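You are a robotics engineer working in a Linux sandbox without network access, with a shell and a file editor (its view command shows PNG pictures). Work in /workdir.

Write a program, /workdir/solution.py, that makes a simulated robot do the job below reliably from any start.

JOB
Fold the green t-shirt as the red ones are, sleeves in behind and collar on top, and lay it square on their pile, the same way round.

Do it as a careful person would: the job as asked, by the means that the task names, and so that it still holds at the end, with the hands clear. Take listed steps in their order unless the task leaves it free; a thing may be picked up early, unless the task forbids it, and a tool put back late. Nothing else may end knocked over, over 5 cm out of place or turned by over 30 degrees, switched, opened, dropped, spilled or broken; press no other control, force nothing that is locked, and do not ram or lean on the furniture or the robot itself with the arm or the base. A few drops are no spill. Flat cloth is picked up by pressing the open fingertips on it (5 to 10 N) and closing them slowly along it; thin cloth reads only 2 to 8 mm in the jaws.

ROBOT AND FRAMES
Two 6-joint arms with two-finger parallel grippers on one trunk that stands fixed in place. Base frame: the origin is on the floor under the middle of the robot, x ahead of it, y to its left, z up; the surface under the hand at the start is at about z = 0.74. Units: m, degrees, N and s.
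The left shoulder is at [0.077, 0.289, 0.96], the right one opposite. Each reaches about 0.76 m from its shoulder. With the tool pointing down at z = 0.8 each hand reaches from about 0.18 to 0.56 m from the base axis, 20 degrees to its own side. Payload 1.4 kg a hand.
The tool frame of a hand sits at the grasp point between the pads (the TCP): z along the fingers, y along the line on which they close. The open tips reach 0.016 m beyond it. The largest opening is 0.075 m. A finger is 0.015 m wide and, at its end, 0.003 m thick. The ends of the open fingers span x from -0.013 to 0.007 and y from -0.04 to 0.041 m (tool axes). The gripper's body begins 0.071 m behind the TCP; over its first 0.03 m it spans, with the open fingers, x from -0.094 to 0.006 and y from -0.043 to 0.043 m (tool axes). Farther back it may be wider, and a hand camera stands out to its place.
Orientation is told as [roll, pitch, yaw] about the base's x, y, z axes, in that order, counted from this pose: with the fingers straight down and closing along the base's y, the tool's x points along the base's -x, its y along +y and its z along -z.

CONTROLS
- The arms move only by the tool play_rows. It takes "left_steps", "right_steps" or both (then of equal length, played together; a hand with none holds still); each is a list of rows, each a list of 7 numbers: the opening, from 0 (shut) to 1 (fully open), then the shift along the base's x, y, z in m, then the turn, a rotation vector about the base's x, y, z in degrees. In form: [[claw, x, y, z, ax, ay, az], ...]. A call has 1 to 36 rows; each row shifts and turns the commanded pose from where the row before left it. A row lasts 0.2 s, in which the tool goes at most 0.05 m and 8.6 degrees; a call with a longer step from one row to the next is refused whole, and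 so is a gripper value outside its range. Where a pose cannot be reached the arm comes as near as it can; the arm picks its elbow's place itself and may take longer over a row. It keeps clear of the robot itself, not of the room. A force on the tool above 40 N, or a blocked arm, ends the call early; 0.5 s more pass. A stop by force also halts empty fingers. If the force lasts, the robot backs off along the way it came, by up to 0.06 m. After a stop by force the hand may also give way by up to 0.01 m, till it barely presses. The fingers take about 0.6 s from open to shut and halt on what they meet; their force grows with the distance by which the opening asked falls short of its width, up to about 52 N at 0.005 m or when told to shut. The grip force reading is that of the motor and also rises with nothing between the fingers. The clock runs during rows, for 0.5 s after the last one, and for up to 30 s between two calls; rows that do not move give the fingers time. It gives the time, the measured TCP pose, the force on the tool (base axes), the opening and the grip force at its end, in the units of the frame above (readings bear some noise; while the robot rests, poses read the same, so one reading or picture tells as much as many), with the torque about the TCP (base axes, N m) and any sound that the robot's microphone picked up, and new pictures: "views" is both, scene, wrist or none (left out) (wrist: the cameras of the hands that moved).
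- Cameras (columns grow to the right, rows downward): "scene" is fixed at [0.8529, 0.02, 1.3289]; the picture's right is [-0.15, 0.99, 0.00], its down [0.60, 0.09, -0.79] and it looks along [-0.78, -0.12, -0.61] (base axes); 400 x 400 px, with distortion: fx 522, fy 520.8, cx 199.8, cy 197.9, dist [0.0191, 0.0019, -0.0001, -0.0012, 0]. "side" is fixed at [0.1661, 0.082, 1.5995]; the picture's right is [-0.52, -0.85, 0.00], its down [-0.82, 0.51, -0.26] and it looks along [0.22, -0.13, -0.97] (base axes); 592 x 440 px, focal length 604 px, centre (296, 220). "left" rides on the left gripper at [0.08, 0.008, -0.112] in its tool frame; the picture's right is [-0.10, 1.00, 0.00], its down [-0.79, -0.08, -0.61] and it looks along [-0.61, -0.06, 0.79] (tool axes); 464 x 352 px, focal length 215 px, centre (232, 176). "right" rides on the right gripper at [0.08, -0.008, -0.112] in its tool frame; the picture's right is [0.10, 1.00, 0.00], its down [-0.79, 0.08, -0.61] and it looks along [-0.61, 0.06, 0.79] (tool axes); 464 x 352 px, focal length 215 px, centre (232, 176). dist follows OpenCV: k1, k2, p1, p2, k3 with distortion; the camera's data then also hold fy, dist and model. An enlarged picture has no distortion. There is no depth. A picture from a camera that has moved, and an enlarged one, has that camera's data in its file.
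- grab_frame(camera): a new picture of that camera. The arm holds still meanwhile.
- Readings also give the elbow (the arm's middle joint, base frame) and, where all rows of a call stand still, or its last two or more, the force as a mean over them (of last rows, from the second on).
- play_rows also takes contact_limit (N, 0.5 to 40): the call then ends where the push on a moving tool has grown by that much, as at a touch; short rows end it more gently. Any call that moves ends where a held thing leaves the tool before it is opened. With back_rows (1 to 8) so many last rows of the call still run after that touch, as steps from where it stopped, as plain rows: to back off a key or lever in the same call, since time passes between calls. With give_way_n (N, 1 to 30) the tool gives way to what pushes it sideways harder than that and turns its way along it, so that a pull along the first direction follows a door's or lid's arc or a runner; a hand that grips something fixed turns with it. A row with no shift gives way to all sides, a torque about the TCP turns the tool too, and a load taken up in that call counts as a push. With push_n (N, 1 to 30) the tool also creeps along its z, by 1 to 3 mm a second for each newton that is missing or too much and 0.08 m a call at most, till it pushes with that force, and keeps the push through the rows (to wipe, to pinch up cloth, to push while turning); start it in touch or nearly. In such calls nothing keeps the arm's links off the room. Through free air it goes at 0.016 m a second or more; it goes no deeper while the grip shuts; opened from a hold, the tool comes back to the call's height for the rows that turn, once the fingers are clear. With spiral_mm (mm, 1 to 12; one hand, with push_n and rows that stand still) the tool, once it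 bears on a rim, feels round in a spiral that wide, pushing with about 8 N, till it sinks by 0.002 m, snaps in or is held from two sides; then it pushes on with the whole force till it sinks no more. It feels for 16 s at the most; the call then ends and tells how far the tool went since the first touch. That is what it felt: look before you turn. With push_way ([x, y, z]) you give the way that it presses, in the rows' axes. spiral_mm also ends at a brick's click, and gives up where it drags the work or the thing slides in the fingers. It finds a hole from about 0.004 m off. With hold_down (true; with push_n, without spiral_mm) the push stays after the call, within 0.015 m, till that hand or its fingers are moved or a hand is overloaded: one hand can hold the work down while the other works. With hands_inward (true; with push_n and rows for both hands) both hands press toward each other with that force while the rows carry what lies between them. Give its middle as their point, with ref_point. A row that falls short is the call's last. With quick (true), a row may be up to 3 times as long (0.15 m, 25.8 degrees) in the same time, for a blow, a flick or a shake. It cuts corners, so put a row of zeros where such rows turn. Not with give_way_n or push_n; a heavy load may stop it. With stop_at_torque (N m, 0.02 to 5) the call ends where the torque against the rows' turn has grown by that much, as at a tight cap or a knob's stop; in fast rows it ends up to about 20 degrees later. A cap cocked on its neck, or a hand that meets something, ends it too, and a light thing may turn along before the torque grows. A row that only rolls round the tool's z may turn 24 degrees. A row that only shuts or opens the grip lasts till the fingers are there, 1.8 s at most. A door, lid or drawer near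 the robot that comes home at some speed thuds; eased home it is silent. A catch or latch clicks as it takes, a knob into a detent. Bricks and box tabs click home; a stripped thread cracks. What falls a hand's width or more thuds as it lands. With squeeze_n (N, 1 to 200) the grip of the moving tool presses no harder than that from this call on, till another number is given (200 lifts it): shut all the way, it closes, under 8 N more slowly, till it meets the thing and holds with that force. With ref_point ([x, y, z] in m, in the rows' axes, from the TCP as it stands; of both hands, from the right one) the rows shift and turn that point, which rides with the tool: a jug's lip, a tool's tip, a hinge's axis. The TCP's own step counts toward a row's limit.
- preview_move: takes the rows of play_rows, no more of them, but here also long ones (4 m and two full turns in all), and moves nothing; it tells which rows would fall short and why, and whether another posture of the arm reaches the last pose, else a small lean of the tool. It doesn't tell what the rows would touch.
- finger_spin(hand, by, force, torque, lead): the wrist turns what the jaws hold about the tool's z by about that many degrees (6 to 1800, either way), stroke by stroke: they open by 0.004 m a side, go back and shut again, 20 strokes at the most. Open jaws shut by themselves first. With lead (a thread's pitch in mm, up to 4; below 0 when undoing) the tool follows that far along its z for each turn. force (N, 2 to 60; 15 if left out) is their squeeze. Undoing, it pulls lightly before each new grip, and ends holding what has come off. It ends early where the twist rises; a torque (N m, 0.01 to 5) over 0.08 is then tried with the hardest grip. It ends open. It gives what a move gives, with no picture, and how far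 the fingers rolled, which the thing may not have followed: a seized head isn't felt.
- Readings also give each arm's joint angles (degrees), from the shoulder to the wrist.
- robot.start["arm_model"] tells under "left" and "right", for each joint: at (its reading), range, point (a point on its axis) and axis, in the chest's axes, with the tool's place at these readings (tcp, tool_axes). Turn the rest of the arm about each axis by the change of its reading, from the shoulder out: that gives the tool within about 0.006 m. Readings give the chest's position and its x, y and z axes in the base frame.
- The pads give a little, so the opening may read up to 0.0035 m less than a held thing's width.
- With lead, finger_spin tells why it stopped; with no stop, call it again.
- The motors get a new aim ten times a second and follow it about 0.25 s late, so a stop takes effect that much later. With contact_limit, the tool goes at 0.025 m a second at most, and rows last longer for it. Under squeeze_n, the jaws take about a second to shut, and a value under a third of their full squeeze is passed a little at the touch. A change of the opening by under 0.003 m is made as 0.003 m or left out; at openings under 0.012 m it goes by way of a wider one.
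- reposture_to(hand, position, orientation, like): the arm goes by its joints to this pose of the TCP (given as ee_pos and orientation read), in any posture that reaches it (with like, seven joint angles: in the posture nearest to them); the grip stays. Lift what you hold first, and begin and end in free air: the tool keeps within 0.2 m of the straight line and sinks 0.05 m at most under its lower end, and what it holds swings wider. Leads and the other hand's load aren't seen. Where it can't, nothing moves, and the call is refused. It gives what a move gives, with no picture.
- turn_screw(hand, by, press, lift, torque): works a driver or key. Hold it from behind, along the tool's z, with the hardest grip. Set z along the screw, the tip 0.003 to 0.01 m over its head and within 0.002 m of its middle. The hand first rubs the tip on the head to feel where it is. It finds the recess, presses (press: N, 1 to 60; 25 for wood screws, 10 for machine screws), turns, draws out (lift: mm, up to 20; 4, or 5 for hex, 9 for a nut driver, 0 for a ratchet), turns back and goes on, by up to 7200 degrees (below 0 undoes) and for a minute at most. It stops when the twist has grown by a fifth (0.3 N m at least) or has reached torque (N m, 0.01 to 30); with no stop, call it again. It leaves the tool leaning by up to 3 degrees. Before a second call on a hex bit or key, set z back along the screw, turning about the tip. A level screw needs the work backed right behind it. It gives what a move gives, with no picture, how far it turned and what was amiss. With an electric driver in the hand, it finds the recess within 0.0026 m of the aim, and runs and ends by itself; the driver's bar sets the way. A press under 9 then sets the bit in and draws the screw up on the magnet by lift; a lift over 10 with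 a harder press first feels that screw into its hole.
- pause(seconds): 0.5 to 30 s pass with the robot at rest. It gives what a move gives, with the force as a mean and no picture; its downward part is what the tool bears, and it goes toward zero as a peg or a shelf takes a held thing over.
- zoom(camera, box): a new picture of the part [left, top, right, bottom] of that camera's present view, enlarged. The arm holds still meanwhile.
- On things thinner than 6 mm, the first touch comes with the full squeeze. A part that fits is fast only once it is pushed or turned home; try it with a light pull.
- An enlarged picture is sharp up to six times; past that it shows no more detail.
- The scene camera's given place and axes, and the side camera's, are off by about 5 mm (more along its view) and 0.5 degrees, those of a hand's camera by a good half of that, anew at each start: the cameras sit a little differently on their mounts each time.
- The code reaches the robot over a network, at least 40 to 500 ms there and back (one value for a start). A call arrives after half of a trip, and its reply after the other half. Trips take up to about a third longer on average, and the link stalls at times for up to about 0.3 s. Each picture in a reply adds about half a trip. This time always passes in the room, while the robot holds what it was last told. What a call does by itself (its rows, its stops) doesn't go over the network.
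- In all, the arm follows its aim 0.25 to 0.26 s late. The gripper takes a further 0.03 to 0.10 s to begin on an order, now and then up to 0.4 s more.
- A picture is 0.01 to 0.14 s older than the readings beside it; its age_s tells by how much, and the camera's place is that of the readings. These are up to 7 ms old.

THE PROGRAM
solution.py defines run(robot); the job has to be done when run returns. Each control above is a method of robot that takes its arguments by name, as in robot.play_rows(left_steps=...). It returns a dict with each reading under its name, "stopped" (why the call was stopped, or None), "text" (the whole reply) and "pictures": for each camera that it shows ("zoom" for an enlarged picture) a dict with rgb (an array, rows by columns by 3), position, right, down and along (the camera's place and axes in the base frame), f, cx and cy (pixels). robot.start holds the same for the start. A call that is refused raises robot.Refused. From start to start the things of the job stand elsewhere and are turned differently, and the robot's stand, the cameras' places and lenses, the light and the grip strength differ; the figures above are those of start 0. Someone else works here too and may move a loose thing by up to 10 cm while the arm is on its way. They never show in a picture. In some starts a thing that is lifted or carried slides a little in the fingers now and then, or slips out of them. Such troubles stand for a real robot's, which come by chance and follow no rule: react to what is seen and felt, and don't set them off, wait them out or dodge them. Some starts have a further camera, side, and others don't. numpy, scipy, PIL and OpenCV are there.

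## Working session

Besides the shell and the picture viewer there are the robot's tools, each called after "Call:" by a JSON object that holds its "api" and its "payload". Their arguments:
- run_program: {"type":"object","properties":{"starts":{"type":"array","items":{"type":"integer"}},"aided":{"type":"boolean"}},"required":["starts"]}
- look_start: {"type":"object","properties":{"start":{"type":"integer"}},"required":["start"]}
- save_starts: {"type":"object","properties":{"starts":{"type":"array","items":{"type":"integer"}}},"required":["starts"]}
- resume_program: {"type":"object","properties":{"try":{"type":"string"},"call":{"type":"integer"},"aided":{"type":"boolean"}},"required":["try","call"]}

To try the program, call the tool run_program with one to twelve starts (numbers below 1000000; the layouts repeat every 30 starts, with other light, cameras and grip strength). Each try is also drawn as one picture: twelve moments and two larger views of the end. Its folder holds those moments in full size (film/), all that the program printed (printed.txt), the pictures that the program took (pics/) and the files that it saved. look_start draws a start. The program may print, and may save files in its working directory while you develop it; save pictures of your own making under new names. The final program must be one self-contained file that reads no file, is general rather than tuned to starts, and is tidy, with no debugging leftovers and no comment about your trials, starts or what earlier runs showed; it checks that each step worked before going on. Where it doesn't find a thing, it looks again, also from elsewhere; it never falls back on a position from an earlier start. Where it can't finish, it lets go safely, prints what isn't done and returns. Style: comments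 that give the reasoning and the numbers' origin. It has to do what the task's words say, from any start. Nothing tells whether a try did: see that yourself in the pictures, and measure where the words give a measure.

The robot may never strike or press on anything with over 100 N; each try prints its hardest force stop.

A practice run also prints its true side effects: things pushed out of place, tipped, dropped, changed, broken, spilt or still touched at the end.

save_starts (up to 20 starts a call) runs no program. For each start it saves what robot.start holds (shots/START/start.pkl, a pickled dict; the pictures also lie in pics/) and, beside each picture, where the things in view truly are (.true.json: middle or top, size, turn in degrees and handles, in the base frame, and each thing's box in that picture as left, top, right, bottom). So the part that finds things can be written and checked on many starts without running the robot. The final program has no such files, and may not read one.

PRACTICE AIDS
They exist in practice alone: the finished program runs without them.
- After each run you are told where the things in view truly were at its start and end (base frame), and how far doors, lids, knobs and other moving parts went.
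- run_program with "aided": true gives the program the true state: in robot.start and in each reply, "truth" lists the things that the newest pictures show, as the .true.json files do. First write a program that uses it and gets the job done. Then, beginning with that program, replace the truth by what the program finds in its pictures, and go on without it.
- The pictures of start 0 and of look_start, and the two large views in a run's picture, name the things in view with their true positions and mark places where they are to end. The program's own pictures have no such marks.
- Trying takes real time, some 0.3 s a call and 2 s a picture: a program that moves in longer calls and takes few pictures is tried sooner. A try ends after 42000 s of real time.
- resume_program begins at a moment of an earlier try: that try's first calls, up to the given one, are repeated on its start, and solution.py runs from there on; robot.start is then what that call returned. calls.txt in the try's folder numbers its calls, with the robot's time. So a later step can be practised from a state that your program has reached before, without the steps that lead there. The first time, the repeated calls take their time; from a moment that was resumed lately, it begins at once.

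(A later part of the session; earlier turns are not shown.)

Call:
{"api": "run_program", "payload": {"starts": [320,321,322,323,324,325,326,327,328,329,330,331]}}

```text
start 320: the program ran to its end; ended at 330 s after 336 calls; force stops 0; side effects: none; picture: runs/033_start320/film.png
truly, at the start (base frame, m): green t-shirt middle [0.328, 0.356, 0.767], its own corners (two of the hem, then the upper outer ends) [[0.241, 0.367, 0.742], [0.282, 0.357, 0.742], [0.388, 0.393, 0.741], [0.255, 0.321, 0.751]], the middle of its top edge [0.235, 0.372, 0.743], 24% lying open
truly, at the end (base frame, m): green t-shirt middle [0.328, 0.356, 0.767], its own corners (two of the hem, then the upper outer ends) [[0.241, 0.367, 0.742], [0.282, 0.357, 0.742], [0.388, 0.393, 0.741], [0.255, 0.321, 0.751]], the middle of its top edge [0.235, 0.372, 0.743], 24% lying open
Not done: the green shirt isn't folded and on the pile. In the end, too little of the table is within both arms' reach.

start 321: the program ran to its end; ended at 286 s after 202 calls; force stops 0; side effects: none; picture: runs/033_start321/film.png
truly, at the start (base frame, m): green t-shirt middle [0.409, -0.04, 0.767], its own corners (two of the hem, then the upper outer ends) [[0.399, 0.046, 0.742], [0.4, 0.004, 0.742], [0.46, -0.09, 0.741], [0.359, 0.022, 0.751]], the middle of its top edge [0.404, 0.053, 0.743], 24% lying open; folded red t-shirt middle [0.41, -0.431, 0.771], turned -89.0 degrees; folded red t-shirt middle [0.42, -0.427, 0.75], turned -91.0 degrees
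truly, at the end (base frame, m): green t-shirt middle [0.4, -0.439, 0.793], its own corners (two of the hem, then the upper outer ends) [[0.472, -0.413, 0.788], [0.474, -0.502, 0.792], [0.397, -0.429, 0.787], [0.43, -0.493, 0.796]], the middle of its top edge [0.523, -0.44, 0.782], 29% lying open; folded red t-shirt middle [0.406, -0.433, 0.771], turned -90.0 degrees; folded red t-shirt middle [0.42, -0.427, 0.75], turned -91.0 degrees

start 322: the program ran to its end; ended at 312 s after 203 calls; force stops 0; side effects: none; picture: runs/033_start322/film.png
truly, at the start (base frame, m): green t-shirt middle [0.368, -0.036, 0.767], its own corners (two of the hem, then the upper outer ends) [[0.398, 0.045, 0.742], [0.38, 0.007, 0.742], [0.391, -0.104, 0.741], [0.351, 0.042, 0.751]], the middle of its top edge [0.405, 0.05, 0.743], 24% lying open; folded red t-shirt middle [0.36, -0.481, 0.771], turned -89.0 degrees; folded red t-shirt middle [0.37, -0.477, 0.75], turned -91.0 degrees
truly, at the end (base frame, m): green t-shirt middle [0.343, -0.491, 0.794], its own corners (two of the hem, then the upper outer ends) [[0.442, -0.474, 0.787], [0.413, -0.551, 0.793], [0.349, -0.529, 0.786], [0.32, -0.515, 0.796]], the middle of its top edge [0.458, -0.485, 0.783], 29% lying open; folded red t-shirt middle [0.36, -0.481, 0.771], turned -89.0 degrees; folded red t-shirt middle [0.37, -0.477, 0.75], turned -91.0 degrees

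start 323: the program ran to its end; ended at 221 s after 202 calls; force stops 0; side effects: none; picture: runs/033_start323/film.png
truly, at the start (base frame, m): green t-shirt middle [0.468, -0.33, 0.767], its own corners (two of the hem, then the upper outer ends) [[0.46, -0.244, 0.742], [0.46, -0.286, 0.742], [0.518, -0.381, 0.741], [0.419, -0.267, 0.751]], the middle of its top edge [0.464, -0.237, 0.743], 24% lying open
truly, at the end (base frame, m): green t-shirt middle [0.402, -0.743, 0.793], its own corners (two of the hem, then the upper outer ends) [[0.481, -0.735, 0.791], [0.48, -0.805, 0.793], [0.401, -0.69, 0.79], [0.43, -0.786, 0.793]], the middle of its top edge [0.52, -0.75, 0.783], 29% lying open

start 324: the program ran to its end; ended at 220 s after 222 calls; force stops 0; side effects: none; picture: runs/033_start324/film.png
truly, at the start (base frame, m): green t-shirt middle [0.44, -0.041, 0.767], its own corners (two of the hem, then the upper outer ends) [[0.439, 0.046, 0.742], [0.435, 0.004, 0.742], [0.485, -0.096, 0.741], [0.396, 0.026, 0.751]], the middle of its top edge [0.444, 0.052, 0.743], 24% lying open; folded red t-shirt middle [0.41, -0.431, 0.771], turned -89.0 degrees; folded red t-shirt middle [0.42, -0.427, 0.75], turned -91.0 degrees
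truly, at the end (base frame, m): green t-shirt middle [0.396, -0.435, 0.793], its own corners (two of the hem, then the upper outer ends) [[0.478, -0.403, 0.795], [0.45, -0.512, 0.795], [0.406, -0.465, 0.787], [0.414, -0.473, 0.802]], the middle of its top edge [0.516, -0.427, 0.783], 30% lying open; folded red t-shirt middle [0.41, -0.431, 0.771], turned -89.0 degrees; folded red t-shirt middle [0.42, -0.427, 0.75], turned -91.0 degrees

start 325: the program ran to its end; ended at 288 s after 269 calls; force stops 0; side effects: none; picture: runs/033_start325/film.png
truly, at the start (base frame, m): green t-shirt middle [0.554, 0.125, 0.767], its own corners (two of the hem, then the upper outer ends) [[0.485, 0.178, 0.742], [0.516, 0.15, 0.742], [0.625, 0.127, 0.741], [0.474, 0.132, 0.751]], the middle of its top edge [0.483, 0.186, 0.743], 24% lying open
truly, at the end (base frame, m): green t-shirt middle [0.784, -0.18, 0.795], its own corners (two of the hem, then the upper outer ends) [[0.81, -0.083, 0.791], [0.848, -0.152, 0.791], [0.758, -0.148, 0.789], [0.831, -0.196, 0.793]], the middle of its top edge [0.849, -0.092, 0.785], 28% lying open
Not done: the green shirt isn't square on the pile.

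start 326: the program ran to its end; ended at 305 s after 256 calls; force stops 1, the hardest at 40 N; side effects: none; picture: runs/033_start326/film.png
truly, at the start (base frame, m): green t-shirt middle [0.386, -0.125, 0.767], its own corners (two of the hem, then the upper outer ends) [[0.402, -0.039, 0.742], [0.391, -0.08, 0.742], [0.421, -0.188, 0.741], [0.356, -0.051, 0.751]], the middle of its top edge [0.408, -0.034, 0.743], 24% lying open; folded red t-shirt middle [0.36, -0.531, 0.771], turned -89.0 degrees; folded red t-shirt middle [0.37, -0.527, 0.75], turned -91.0 degrees
truly, at the end (base frame, m): green t-shirt middle [0.353, -0.531, 0.792], its own corners (two of the hem, then the upper outer ends) [[0.4, -0.509, 0.787], [0.425, -0.623, 0.793], [0.343, -0.517, 0.787], [0.411, -0.574, 0.794]], the middle of its top edge [0.48, -0.537, 0.771], 31% lying open

start 327: the program ran to its end; ended at 291 s after 234 calls; force stops 0; side effects: none; picture: runs/033_start327/film.png
truly, at the start (base frame, m): green t-shirt middle [0.492, -0.352, 0.767], its own corners (two of the hem, then the upper outer ends) [[0.497, -0.265, 0.742], [0.491, -0.307, 0.742], [0.534, -0.409, 0.741], [0.452, -0.282, 0.751]], the middle of its top edge [0.502, -0.259, 0.743], 24% lying open; folded red t-shirt middle [0.46, -0.731, 0.771], turned -89.0 degrees; folded red t-shirt middle [0.47, -0.727, 0.75], turned -91.0 degrees
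truly, at the end (base frame, m): green t-shirt middle [0.44, -0.726, 0.792], its own corners (two of the hem, then the upper outer ends) [[0.522, -0.664, 0.789], [0.525, -0.777, 0.792], [0.452, -0.759, 0.786], [0.454, -0.736, 0.787]], the middle of its top edge [0.561, -0.711, 0.783], 32% lying open

start 328: the program ran to its end; ended at 1015 s after 830 calls; force stops 0; side effects: none; picture: runs/033_start328/film.png
truly, at the start (base frame, m): green t-shirt middle [0.362, -0.212, 0.767], its own corners (two of the hem, then the upper outer ends) [[0.397, -0.132, 0.742], [0.376, -0.169, 0.742], [0.38, -0.28, 0.741], [0.349, -0.132, 0.751]], the middle of its top edge [0.404, -0.128, 0.743], 24% lying open; folded red t-shirt middle [0.41, -0.681, 0.771], turned -89.0 degrees; folded red t-shirt middle [0.42, -0.677, 0.75], turned -91.0 degrees
truly, at the end (base frame, m): green t-shirt middle [0.409, -0.685, 0.794], its own corners (two of the hem, then the upper outer ends) [[0.447, -0.629, 0.787], [0.473, -0.761, 0.787], [0.455, -0.689, 0.795], [0.454, -0.714, 0.799]], the middle of its top edge [0.526, -0.665, 0.783], 31% lying open; folded red t-shirt middle [0.411, -0.676, 0.771], turned -85.0 degrees; folded red t-shirt middle [0.423, -0.669, 0.75], turned -88.0 degrees

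start 329: the program ran to its end; ended at 270 s after 201 calls; force stops 0; side effects: none; picture: runs/033_start329/film.png
truly, at the start (base frame, m): green t-shirt middle [0.409, 0.033, 0.767], its own corners (two of the hem, then the upper outer ends) [[0.423, 0.119, 0.742], [0.412, 0.079, 0.742], [0.444, -0.029, 0.741], [0.377, 0.107, 0.751]], the middle of its top edge [0.429, 0.125, 0.743], 24% lying open; folded red t-shirt middle [0.41, -0.431, 0.771], turned -89.0 degrees; folded red t-shirt middle [0.42, -0.427, 0.75], turned -91.0 degrees
truly, at the end (base frame, m): green t-shirt middle [0.4, -0.441, 0.793], its own corners (two of the hem, then the upper outer ends) [[0.489, -0.411, 0.786], [0.46, -0.519, 0.792], [0.44, -0.409, 0.79], [0.422, -0.499, 0.798]], the middle of its top edge [0.518, -0.437, 0.783], 29% lying open

start 330: the program ran to its end; ended at 238 s after 225 calls; force stops 0; side effects: none; picture: runs/033_start330/film.png
truly, at the start (base frame, m): green t-shirt middle [0.445, 0.033, 0.767], its own corners (two of the hem, then the upper outer ends) [[0.434, 0.119, 0.742], [0.435, 0.077, 0.742], [0.497, -0.016, 0.741], [0.393, 0.094, 0.751]], the middle of its top edge [0.438, 0.127, 0.743], 24% lying open; folded red t-shirt middle [0.41, -0.431, 0.771], turned -89.0 degrees
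truly, at the end (base frame, m): green t-shirt middle [0.337, -0.483, 0.793], its own corners (two of the hem, then the upper outer ends) [[0.421, -0.455, 0.789], [0.431, -0.547, 0.793], [0.343, -0.472, 0.786], [0.376, -0.54, 0.796]], the middle of its top edge [0.448, -0.474, 0.783], 28% lying open; folded red t-shirt middle [0.341, -0.477, 0.771], turned -102.0 degrees

start 331: the program ran to its end; ended at 240 s after 211 calls; force stops 0; side effects: none; picture: runs/033_start331/film.png
truly, at the start (base frame, m): green t-shirt middle [0.377, -0.067, 0.767], its own corners (two of the hem, then the upper outer ends) [[0.355, 0.018, 0.742], [0.362, -0.024, 0.742], [0.434, -0.11, 0.741], [0.318, -0.012, 0.751]], the middle of its top edge [0.359, 0.025, 0.743], 24% lying open; folded red t-shirt middle [0.36, -0.481, 0.771], turned -89.0 degrees; folded red t-shirt middle [0.37, -0.477, 0.75], turned -91.0 degrees
truly, at the end (base frame, m): green t-shirt middle [0.345, -0.482, 0.793], its own corners (two of the hem, then the upper outer ends) [[0.419, -0.453, 0.789], [0.411, -0.568, 0.801], [0.359, -0.479, 0.786], [0.383, -0.531, 0.802]], the middle of its top edge [0.463, -0.48, 0.78], 30% lying open
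```

```bash
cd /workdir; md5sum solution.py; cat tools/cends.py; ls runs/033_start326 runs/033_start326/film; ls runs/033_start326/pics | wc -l
```

```text
f3be7052067b746b12c9971fa542cb06  solution.py
# usage: cends.py RUN cols width starts... : last wrist pictures of clean runs, laid onto the pile's plane (camera as read)
exec(open('/workdir/tools/tops.py').read().split("if __name__")[0])
import json
PILES={}
def view_of(f):
    j=json.load(open(f[:-4]+'.json'));j['rgb']=cv2.imread(f)[...,::-1].copy();return View('right',j,np.zeros(6))
ims=[];names=[]
for s in sys.argv[4:]:
    f=sorted(glob.glob(f'/workdir/runs/{sys.argv[1]}_start{s}/pics/*_right.png'),key=lambda f:int(os.path.basename(f).split('_')[0]))
    best=None
    for x in f[-4:][1::2]:
        v=view_of(x);t=TopView([v],Grid((0.45,-0.55),0.45,0.003),0.795,2.5)
        if t.area>0.02 and (best is None or t.area>best[0]*1.1): best=(t.area,v,t.outline.mean(0))
    _,v,c=best;g=Grid(c,(0.15,0.135),0.0006)
    im=mosaic([v],g,0.795);im=np.clip((im/255.)**0.75*270,0,255).astype(np.uint8)
    ims.append(im);names.append(s)
sheet(ims,'/workdir/v/a.png',int(sys.argv[2]),int(sys.argv[3]),names)
runs/033_start326:
calls.txt
film
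film.png
pics
printed.txt
solution.py

runs/033_start326/film:
00_0s.png
01_17s.png
02_39s.png
03_55s.png
04_76s.png
05_95s.png
06_119s.png
07_143s.png
08_175s.png
09_207s.png
10_260s.png
11_305s.png
334
```

```bash
cd /workdir; python3 tools/cends.py 033 5 390 321 322 323 324 326 327 328 329 330 331
```

```text
(no output)
```

View /workdir/v/a.png

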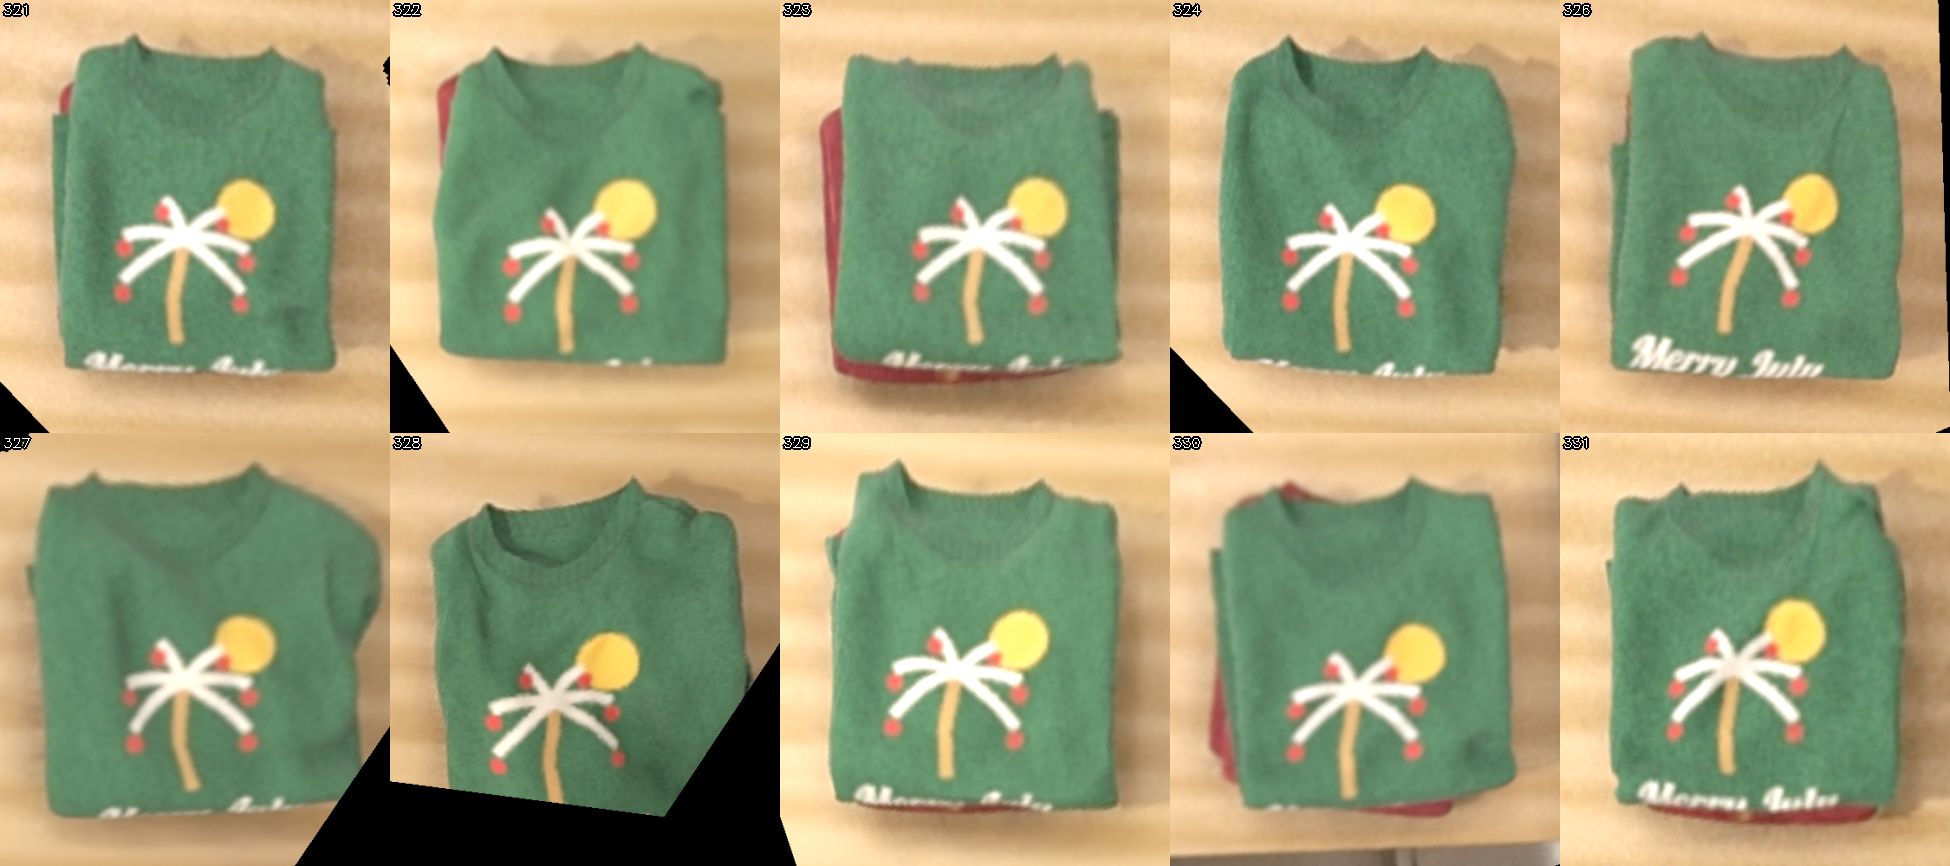

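View /workdir/runs/033_start330/film.png

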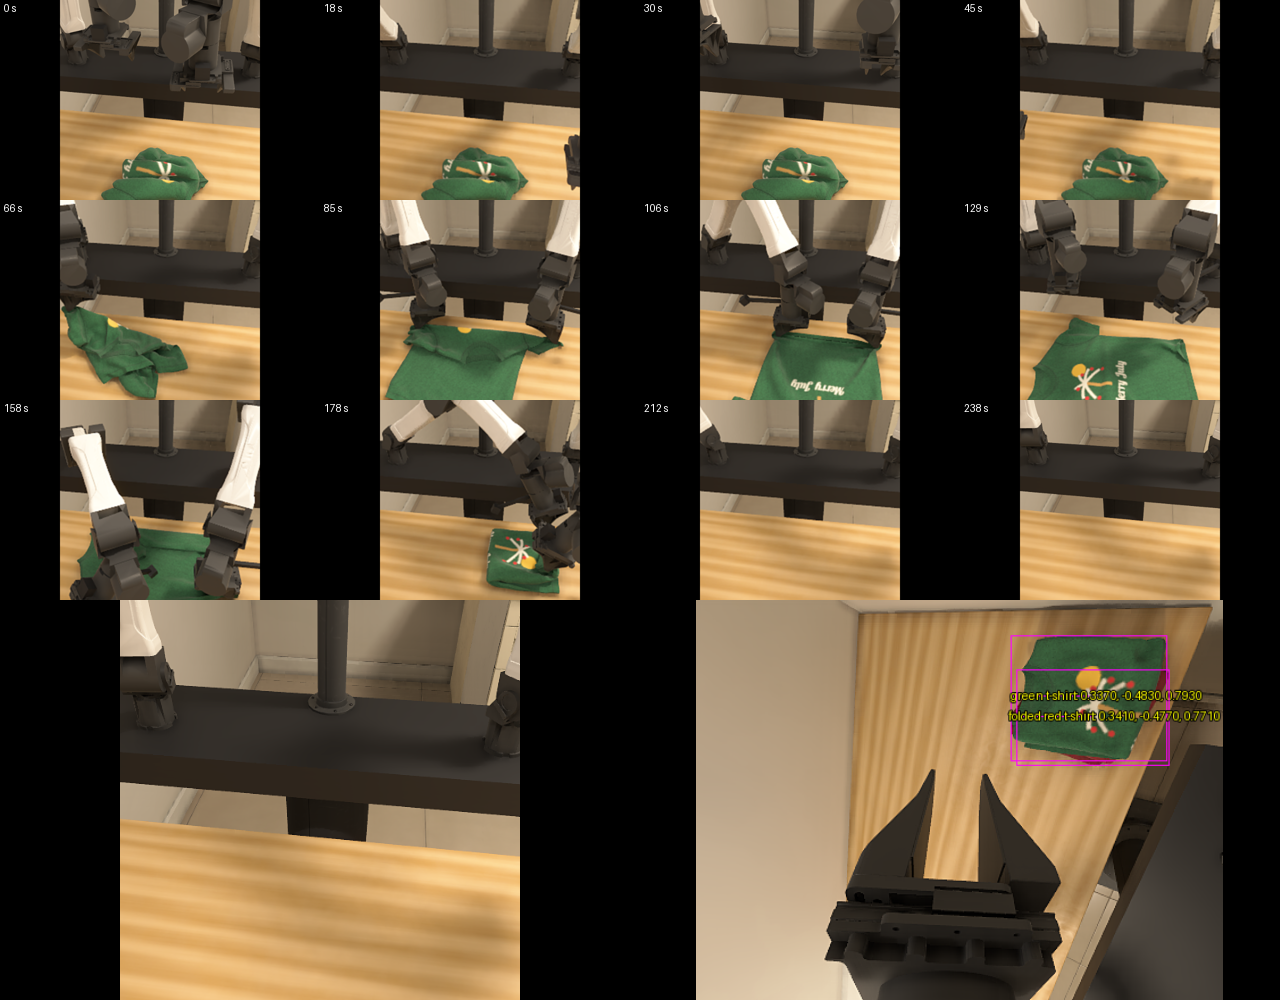

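```bash
cd /workdir; cat tools/cseq.py; tail -45 runs/033_start330/calls.txt | cut -c1-200; grep -n -i "stop" runs/033_start326/calls.txt | head
```

```text
# usage: cseq.py RUN start cols width [first last]: top views of each look in a clean run (cameras as read)
exec(open('/workdir/tools/tops.py').read().split("if __name__")[0])
import json
d=f'/workdir/runs/{sys.argv[1]}_start{sys.argv[2]}/pics/'
fs=sorted(glob.glob(d+'*_left.png')+glob.glob(d+'*_right.png'),key=lambda f:int(os.path.basename(f).split('_')[0]))
P=[]
for f in fs:
    j=json.load(open(f[:-4]+'.json'));n=int(os.path.basename(f).split('_')[0]);P.append((n,f,j))
groups=[]
for n,f,j in P:
    if groups and n-groups[-1][-1][0]==1: groups[-1].append((n,f,j))
    else: groups.append([(n,f,j)])
lo,hi=(int(x) for x in sys.argv[5:7]) if len(sys.argv)>6 else (80,9999)
C=eval(os.environ.get('C','(0.45,-0.1)'));H=eval(os.environ.get('HALF','(0.4,0.5)'))
ims=[];names=[]
for g in groups:
    if not lo<=g[0][0]<=hi: continue
    last={f.split('_')[-1]:(f,j) for n,f,j in g}
    if max(j['position'][2] for f,j in last.values())<0.975 and not os.environ.get('ALL'): continue
    vs=[View('right',dict(j,rgb=cv2.imread(f)[...,::-1].copy()),np.zeros(6)) for f,j in last.values()]
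    G=Grid(C,H,0.003);im=mosaic(vs,G)
    for x in np.arange(0,1,0.1):
        for y in np.arange(-1,1,0.1): cv2.circle(im,tuple(np.round(G.to_px([x,y])).astype(int).tolist()),2 if abs(y)<1e-6 and abs(x-.4)<1e-6 else 1,(60,60,60),-1)
    ims.append(im);names.append(str(g[0][0]))
print(len(ims));sheet(ims,'/workdir/v/a.png',int(sys.argv[3]),int(sys.argv[4]),names)
181 170.2 s grab_frame
182 173.9 s play_rows
183 178.4 s play_rows
184 180.0 s play_rows
185 183.2 s play_rows
186 183.3 s grab_frame
187 183.5 s grab_frame
188 183.6 s grab_frame
189 183.8 s grab_frame
190 185.4 s play_rows
191 185.5 s grab_frame
192 185.6 s grab_frame
193 188.7 s play_rows
194 188.8 s grab_frame
195 188.9 s grab_frame
196 192.7 s play_rows
197 200.5 s play_rows
198 201.9 s play_rows
199 204.0 s play_rows
200 206.8 s play_rows
201 206.9 s grab_frame
202 207.0 s grab_frame
203 208.6 s play_rows
204 208.7 s grab_frame
205 208.8 s grab_frame
206 208.9 s grab_frame
207 209.1 s grab_frame
208 211.9 s play_rows
209 212.0 s grab_frame
210 212.2 s grab_frame
211 215.8 s play_rows
212 218.8 s play_rows
213 220.9 s play_rows
214 223.7 s play_rows
215 223.8 s grab_frame
216 223.9 s grab_frame
217 226.9 s play_rows
218 227.0 s grab_frame
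219 227.2 s grab_frame
220 230.9 s play_rows
221 232.9 s play_rows
222 234.9 s play_rows
223 237.7 s play_rows
224 237.8 s grab_frame
225 237.9 s grab_frame
```

```bash
cd /workdir; ls runs/033_start330/pics | grep png | tail -30 | tr '\n' ' '; python3 - <<'E'
import cv2,numpy as np,glob,os
d='/workdir/runs/033_start330/pics/'
fs=sorted(glob.glob(d+'*_right.png'),key=lambda f:int(os.path.basename(f).split('_')[0]))
ns=[int(os.path.basename(f).split('_')[0]) for f in fs]
keep=[f for f,n in zip(fs,ns) if n+1 not in ns][-10:]
ims=[]
for f in keep:
    im=cv2.imread(f);cv2.putText(im,os.path.basename(f),(5,20),0,.7,(0,255,255),2);ims.append(im)
while len(ims)%4: ims.append(np.zeros_like(ims[0]))
cv2.imwrite('/workdir/v/a.png',np.vstack([np.hstack(ims[i:i+4]) for i in range(0,len(ims),4)]))
E
```

```text
196_left.png 197_left.png 198_right.png 199_right.png 201_left.png 202_left.png 203_right.png 204_right.png 210_left.png 211_left.png 212_right.png 213_right.png 215_right.png 216_right.png 219_right.png 220_right.png 227_right.png 228_right.png 230_left.png 231_left.png 232_right.png 233_right.png 236_right.png 237_right.png 243_right.png 244_right.png 246_right.png 247_right.png 253_right.png 254_right.png 
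```

View /workdir/v/a.png

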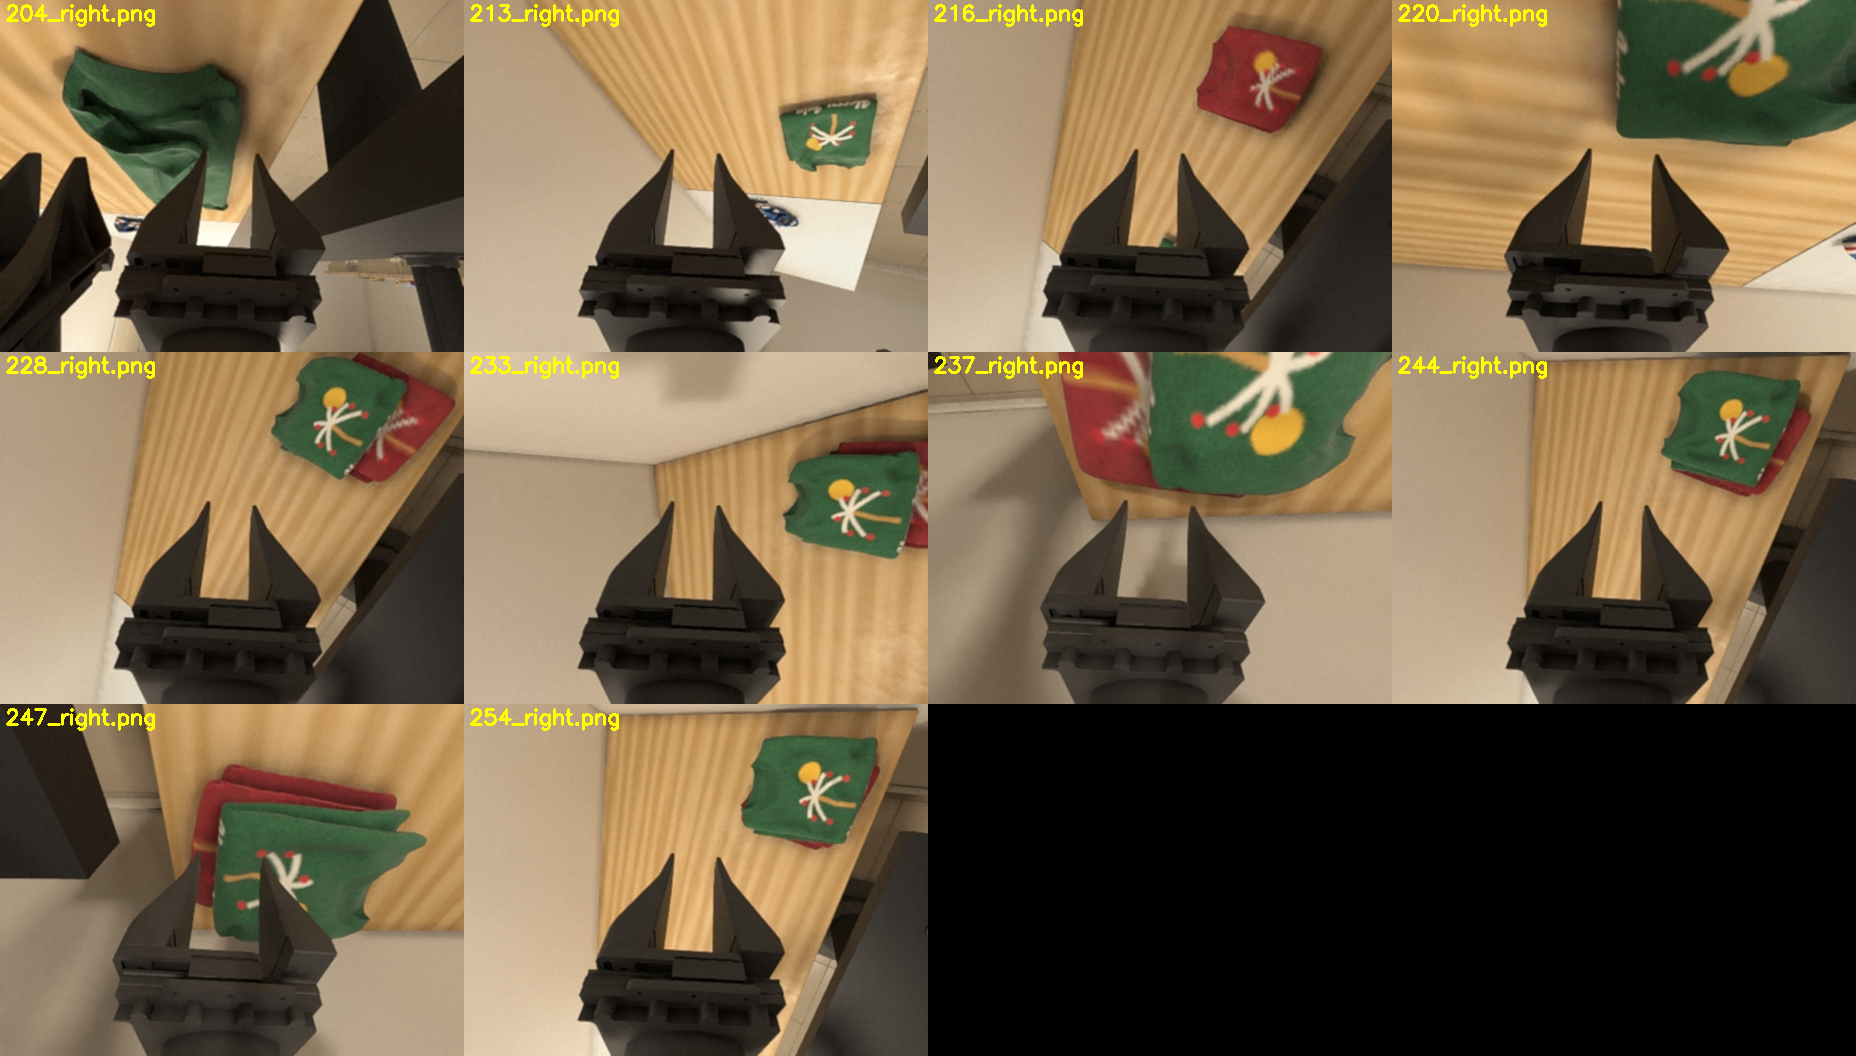

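```bash
cd /workdir; cat > tools/wr.py <<'E'
# usage: wr.py RUN start cam count cols [skip]: the last settled wrist pictures of a try -> v/a.png
import cv2,numpy as np,glob,os,sys
d=f'/workdir/runs/{sys.argv[1]}_start{sys.argv[2]}/pics/'
fs=sorted(glob.glob(d+f'*_{sys.argv[3]}.png'),key=lambda f:int(os.path.basename(f).split('_')[0]))
ns=[int(os.path.basename(f).split('_')[0]) for f in fs]
keep=[f for f,n in zip(fs,ns) if n+1 not in ns];skip=int(sys.argv[6]) if len(sys.argv)>6 else 0
keep=keep[:len(keep)-skip][-int(sys.argv[4]):];c=int(sys.argv[5]);ims=[]
for f in keep:
    im=cv2.imread(f);cv2.putText(im,os.path.basename(f),(5,20),0,.7,(0,255,255),2);ims.append(im)
while len(ims)%c: ims.append(np.zeros_like(ims[0]))
cv2.imwrite(os.environ.get('OUT','/workdir/v/a.png'),np.vstack([np.hstack(ims[i:i+c]) for i in range(0,len(ims),c)]))
E
python3 tools/wr.py 033 327 right 12 4; python3 - <<'E'
import cv2,numpy as np
ims=[cv2.imread(f'/workdir/runs/033_start{s}/film.png')[600:] for s in (326,327,328)]
cv2.imwrite('/workdir/v/b.png',np.vstack(ims))
E
cat src/d_see.py | sed -n 60,176p
```

```text
        self.printed = (cv2.erode(self.shirt.astype(np.uint8), disc(0.012 / grid.step)) > 0) & (self.white | self.wood)
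        self.rim, self.normals = even_outline(self.outline) if self.area > 0.001 else np.zeros((2, 0, 2))

    def unseen(self):
        """Points just outside the shirt's outline that no picture shows."""
        beyond = self.rim + 0.012 * self.normals
        return beyond[~self.grid.look_up(self.seen, beyond)]

    def inward(self, tip):
        """The direction from a point of the outline into the cloth, and how much of the
        ground round that point is cloth: a half at an edge, a quarter at a corner."""
        cloth = self.grid.xy[self.shirt]
        near = cloth[norm(cloth - tip) < 0.045]
        return unit(near.mean(0) - tip), len(near) * self.grid.step**2 / (math.pi * 0.045**2)

    def creases(self, box):
        """The area of sharp dark lines inside the box, where one layer ends on another.
        The outermost 14 mm don't count, since a lower layer may stick out that far."""
        grid = Grid((self.rim.min(0) + self.rim.max(0)) / 2, np.ptp(self.rim, axis=0).max() / 2, 0.001)
        view = max(self.views, key=lambda v: (v.sees(grid, 1.7, self.z) / ((0.2 + v.slant(grid)**2) * (v.C[2] - self.z))**2).mean())
        green = (view.warp(colours(view)[..., 0], grid, self.z) > 0.9) & view.sees(grid, 3, self.z)
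        light = view.warp(chroma(view.rgb)[2], grid, self.z)
        dark = cv2.morphologyEx(np.where(green, light, np.median(light[green])), cv2.MORPH_BLACKHAT, disc(10)) > 0.3
        plain = cv2.erode(grid.fill(self.outline), disc(14), borderValue=0) & cv2.erode(green.astype(np.uint8), disc(3))
        return (dark * plain * grid.fill(box.corners())).sum() * grid.step**2

    def drift(self, view, xy):
        """How far from here a close view shows the cloth round xy, and what share
        of that neighbourhood still differs once this shift is allowed for."""
        near, wide = Grid(xy, 0.07, 0.002), Grid(xy, 0.11, 0.002)
        green, red, wood, _ = np.moveaxis(view.warp(colours(view), near, self.z), -1, 0)
        heed = view.sees(near, 2, self.z) * np.exp(-(norm(near.xy - xy) / 0.045)**2)
        heed = heed / (heed.sum() + 1)
        expected = cv2.GaussianBlur(self.grid.look_up(self.shirt, wide.xy).astype(np.float32), (0, 0), 1)
        differs = (heed * green).sum() + cv2.matchTemplate(expected, np.float32(heed * (red + wood - green)), cv2.TM_CCORR)
        shifts = Grid((0, 0), 0.04, 0.002).to_xy(np.dstack(np.meshgrid(np.arange(41), np.arange(41)))) * -1
        best = np.unravel_index((differs + 0.8 * norm(shifts)).argmin(), differs.shape)
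        return shifts[best], differs[best]


class Box:
    """A rectangle on the table; `size` is along `yaw` and across it."""

    def __init__(self, centre, yaw, size):
        self.centre, self.yaw, self.size = np.asarray(centre, float), yaw, np.asarray(size, float)

    def local(self, xy):
        return turned(np.asarray(xy)[..., :2] - self.centre, -self.yaw)

    def world(self, uv):
        return turned(uv, self.yaw) + self.centre

    def depth(self, xy):
        """How far inside the points lie; below 0 outside."""
        return (self.size / 2 - np.abs(self.local(xy))).min(-1)

    def corners(self):
        return self.world(np.array([[1, 1], [1, -1], [-1, -1], [-1, 1]]) * self.size / 2)


def area(box, step=0.06):
    """Points all over a Box."""
    u, v = (np.linspace(-side / 2, side / 2, int(side / step) + 2) for side in box.size)
    return box.world(np.dstack(np.meshgrid(u, v)).reshape(-1, 2))


def best_rectangle(score):
    """The corners (row, column) of the upright rectangle with the greatest sum; the second lies just outside."""
    sums, found = cv2.integral(score), []
    for top in range(len(score)):
        bands = sums[top:] - sums[top]
        gains = bands - np.minimum.accumulate(bands, axis=1)
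        rows, right = np.unravel_index(gains.argmax(), gains.shape)
        found.append((gains[rows, right], (top, bands[rows, :right + 1].argmin()), (top + rows, right)))
    return np.array(max(found)[1:])


def find_table(views):
    """The rectangle on which nearly all views agree to see wood or cloth. The floor and the walls may
    have a like colour, but lie off the table's plane, so that the views disagree and blur their edges."""
    grid = Grid((0.5, 0), 1.1, 0.008)
    votes, total = np.zeros(grid.shape, np.float32), np.zeros(grid.shape, np.float32)
    for view in views:
        seen = view.sees(grid, 3)
        votes += view.warp(colours(view)[..., :3].sum(2), grid) * seen
        total += seen
    middle, sure = (np.array(grid.shape) - 1) / 2, cv2.GaussianBlur(votes / (total + 1), (0, 0), 0.8)

    def upright(image, yaw):
        return cv2.warpAffine(image, cv2.getRotationMatrix2D(middle, -yaw, 1), grid.shape)

    # Turned the right way, the table's edges make sharp steps in the sums of the rows and the columns.
    yaw = max(np.arange(-45, 45, 0.5), key=lambda yaw: sum((np.diff(upright(sure, yaw).sum(axis))**4).sum() for axis in (0, 1)))
    score = cv2.morphologyEx(votes / (total + 0.01), cv2.MORPH_CLOSE, disc(3))
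    # A corner of the table may lie under the robot's platform or out of sight, so that this counts less against it.
    hidden = (grid.xy[..., 0] < PLATFORM[0] + 0.04) & (np.abs(grid.xy[..., 1]) < PLATFORM[2] + 0.1) | (total == 0)
    first, beyond = best_rectangle(upright(np.where(hidden, score.clip(0.72), score), yaw) - 0.85)
    return Box(grid.to_xy(middle) + turned(middle - (first + beyond - 1) / 2, yaw) * grid.step, yaw, (beyond - first) * grid.step)


def find_pile(views, grid, z):
    """The red pile as a Box whose yaw points to the collars, or None."""
    top = TopView(views, grid, z, 2.5)
    mask, outline = patch(top.red, grid, 0.03)
    if mask.sum() * grid.step**2 < 0.02:
        return None
    _, size, angle = cv2.minAreaRect(outline.astype(np.float32))
    pile = Box(outline.mean(0), angle + 90 * (size[1] > size[0]), (0, 0))
    # The outermost hundredth on each side is left out, as rounded corners and fringes lie there.
    low, high = np.percentile(pile.local(grid.xy[mask]), [1, 99], axis=0)
    pile = Box(pile.world((low + high) / 2), pile.yaw, (high - low) / 0.98)
    # The print is on the chest, below the collar, and runs on round the fold.
    printed = pile.local(grid.xy[(pile.depth(grid.xy) > 0.012) & mask & ~top.red])
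    if len(printed) and printed[:, 0].mean() > 0:
        pile.yaw += 180
    pile.yaw = wrap(pile.yaw)
    return pile
```

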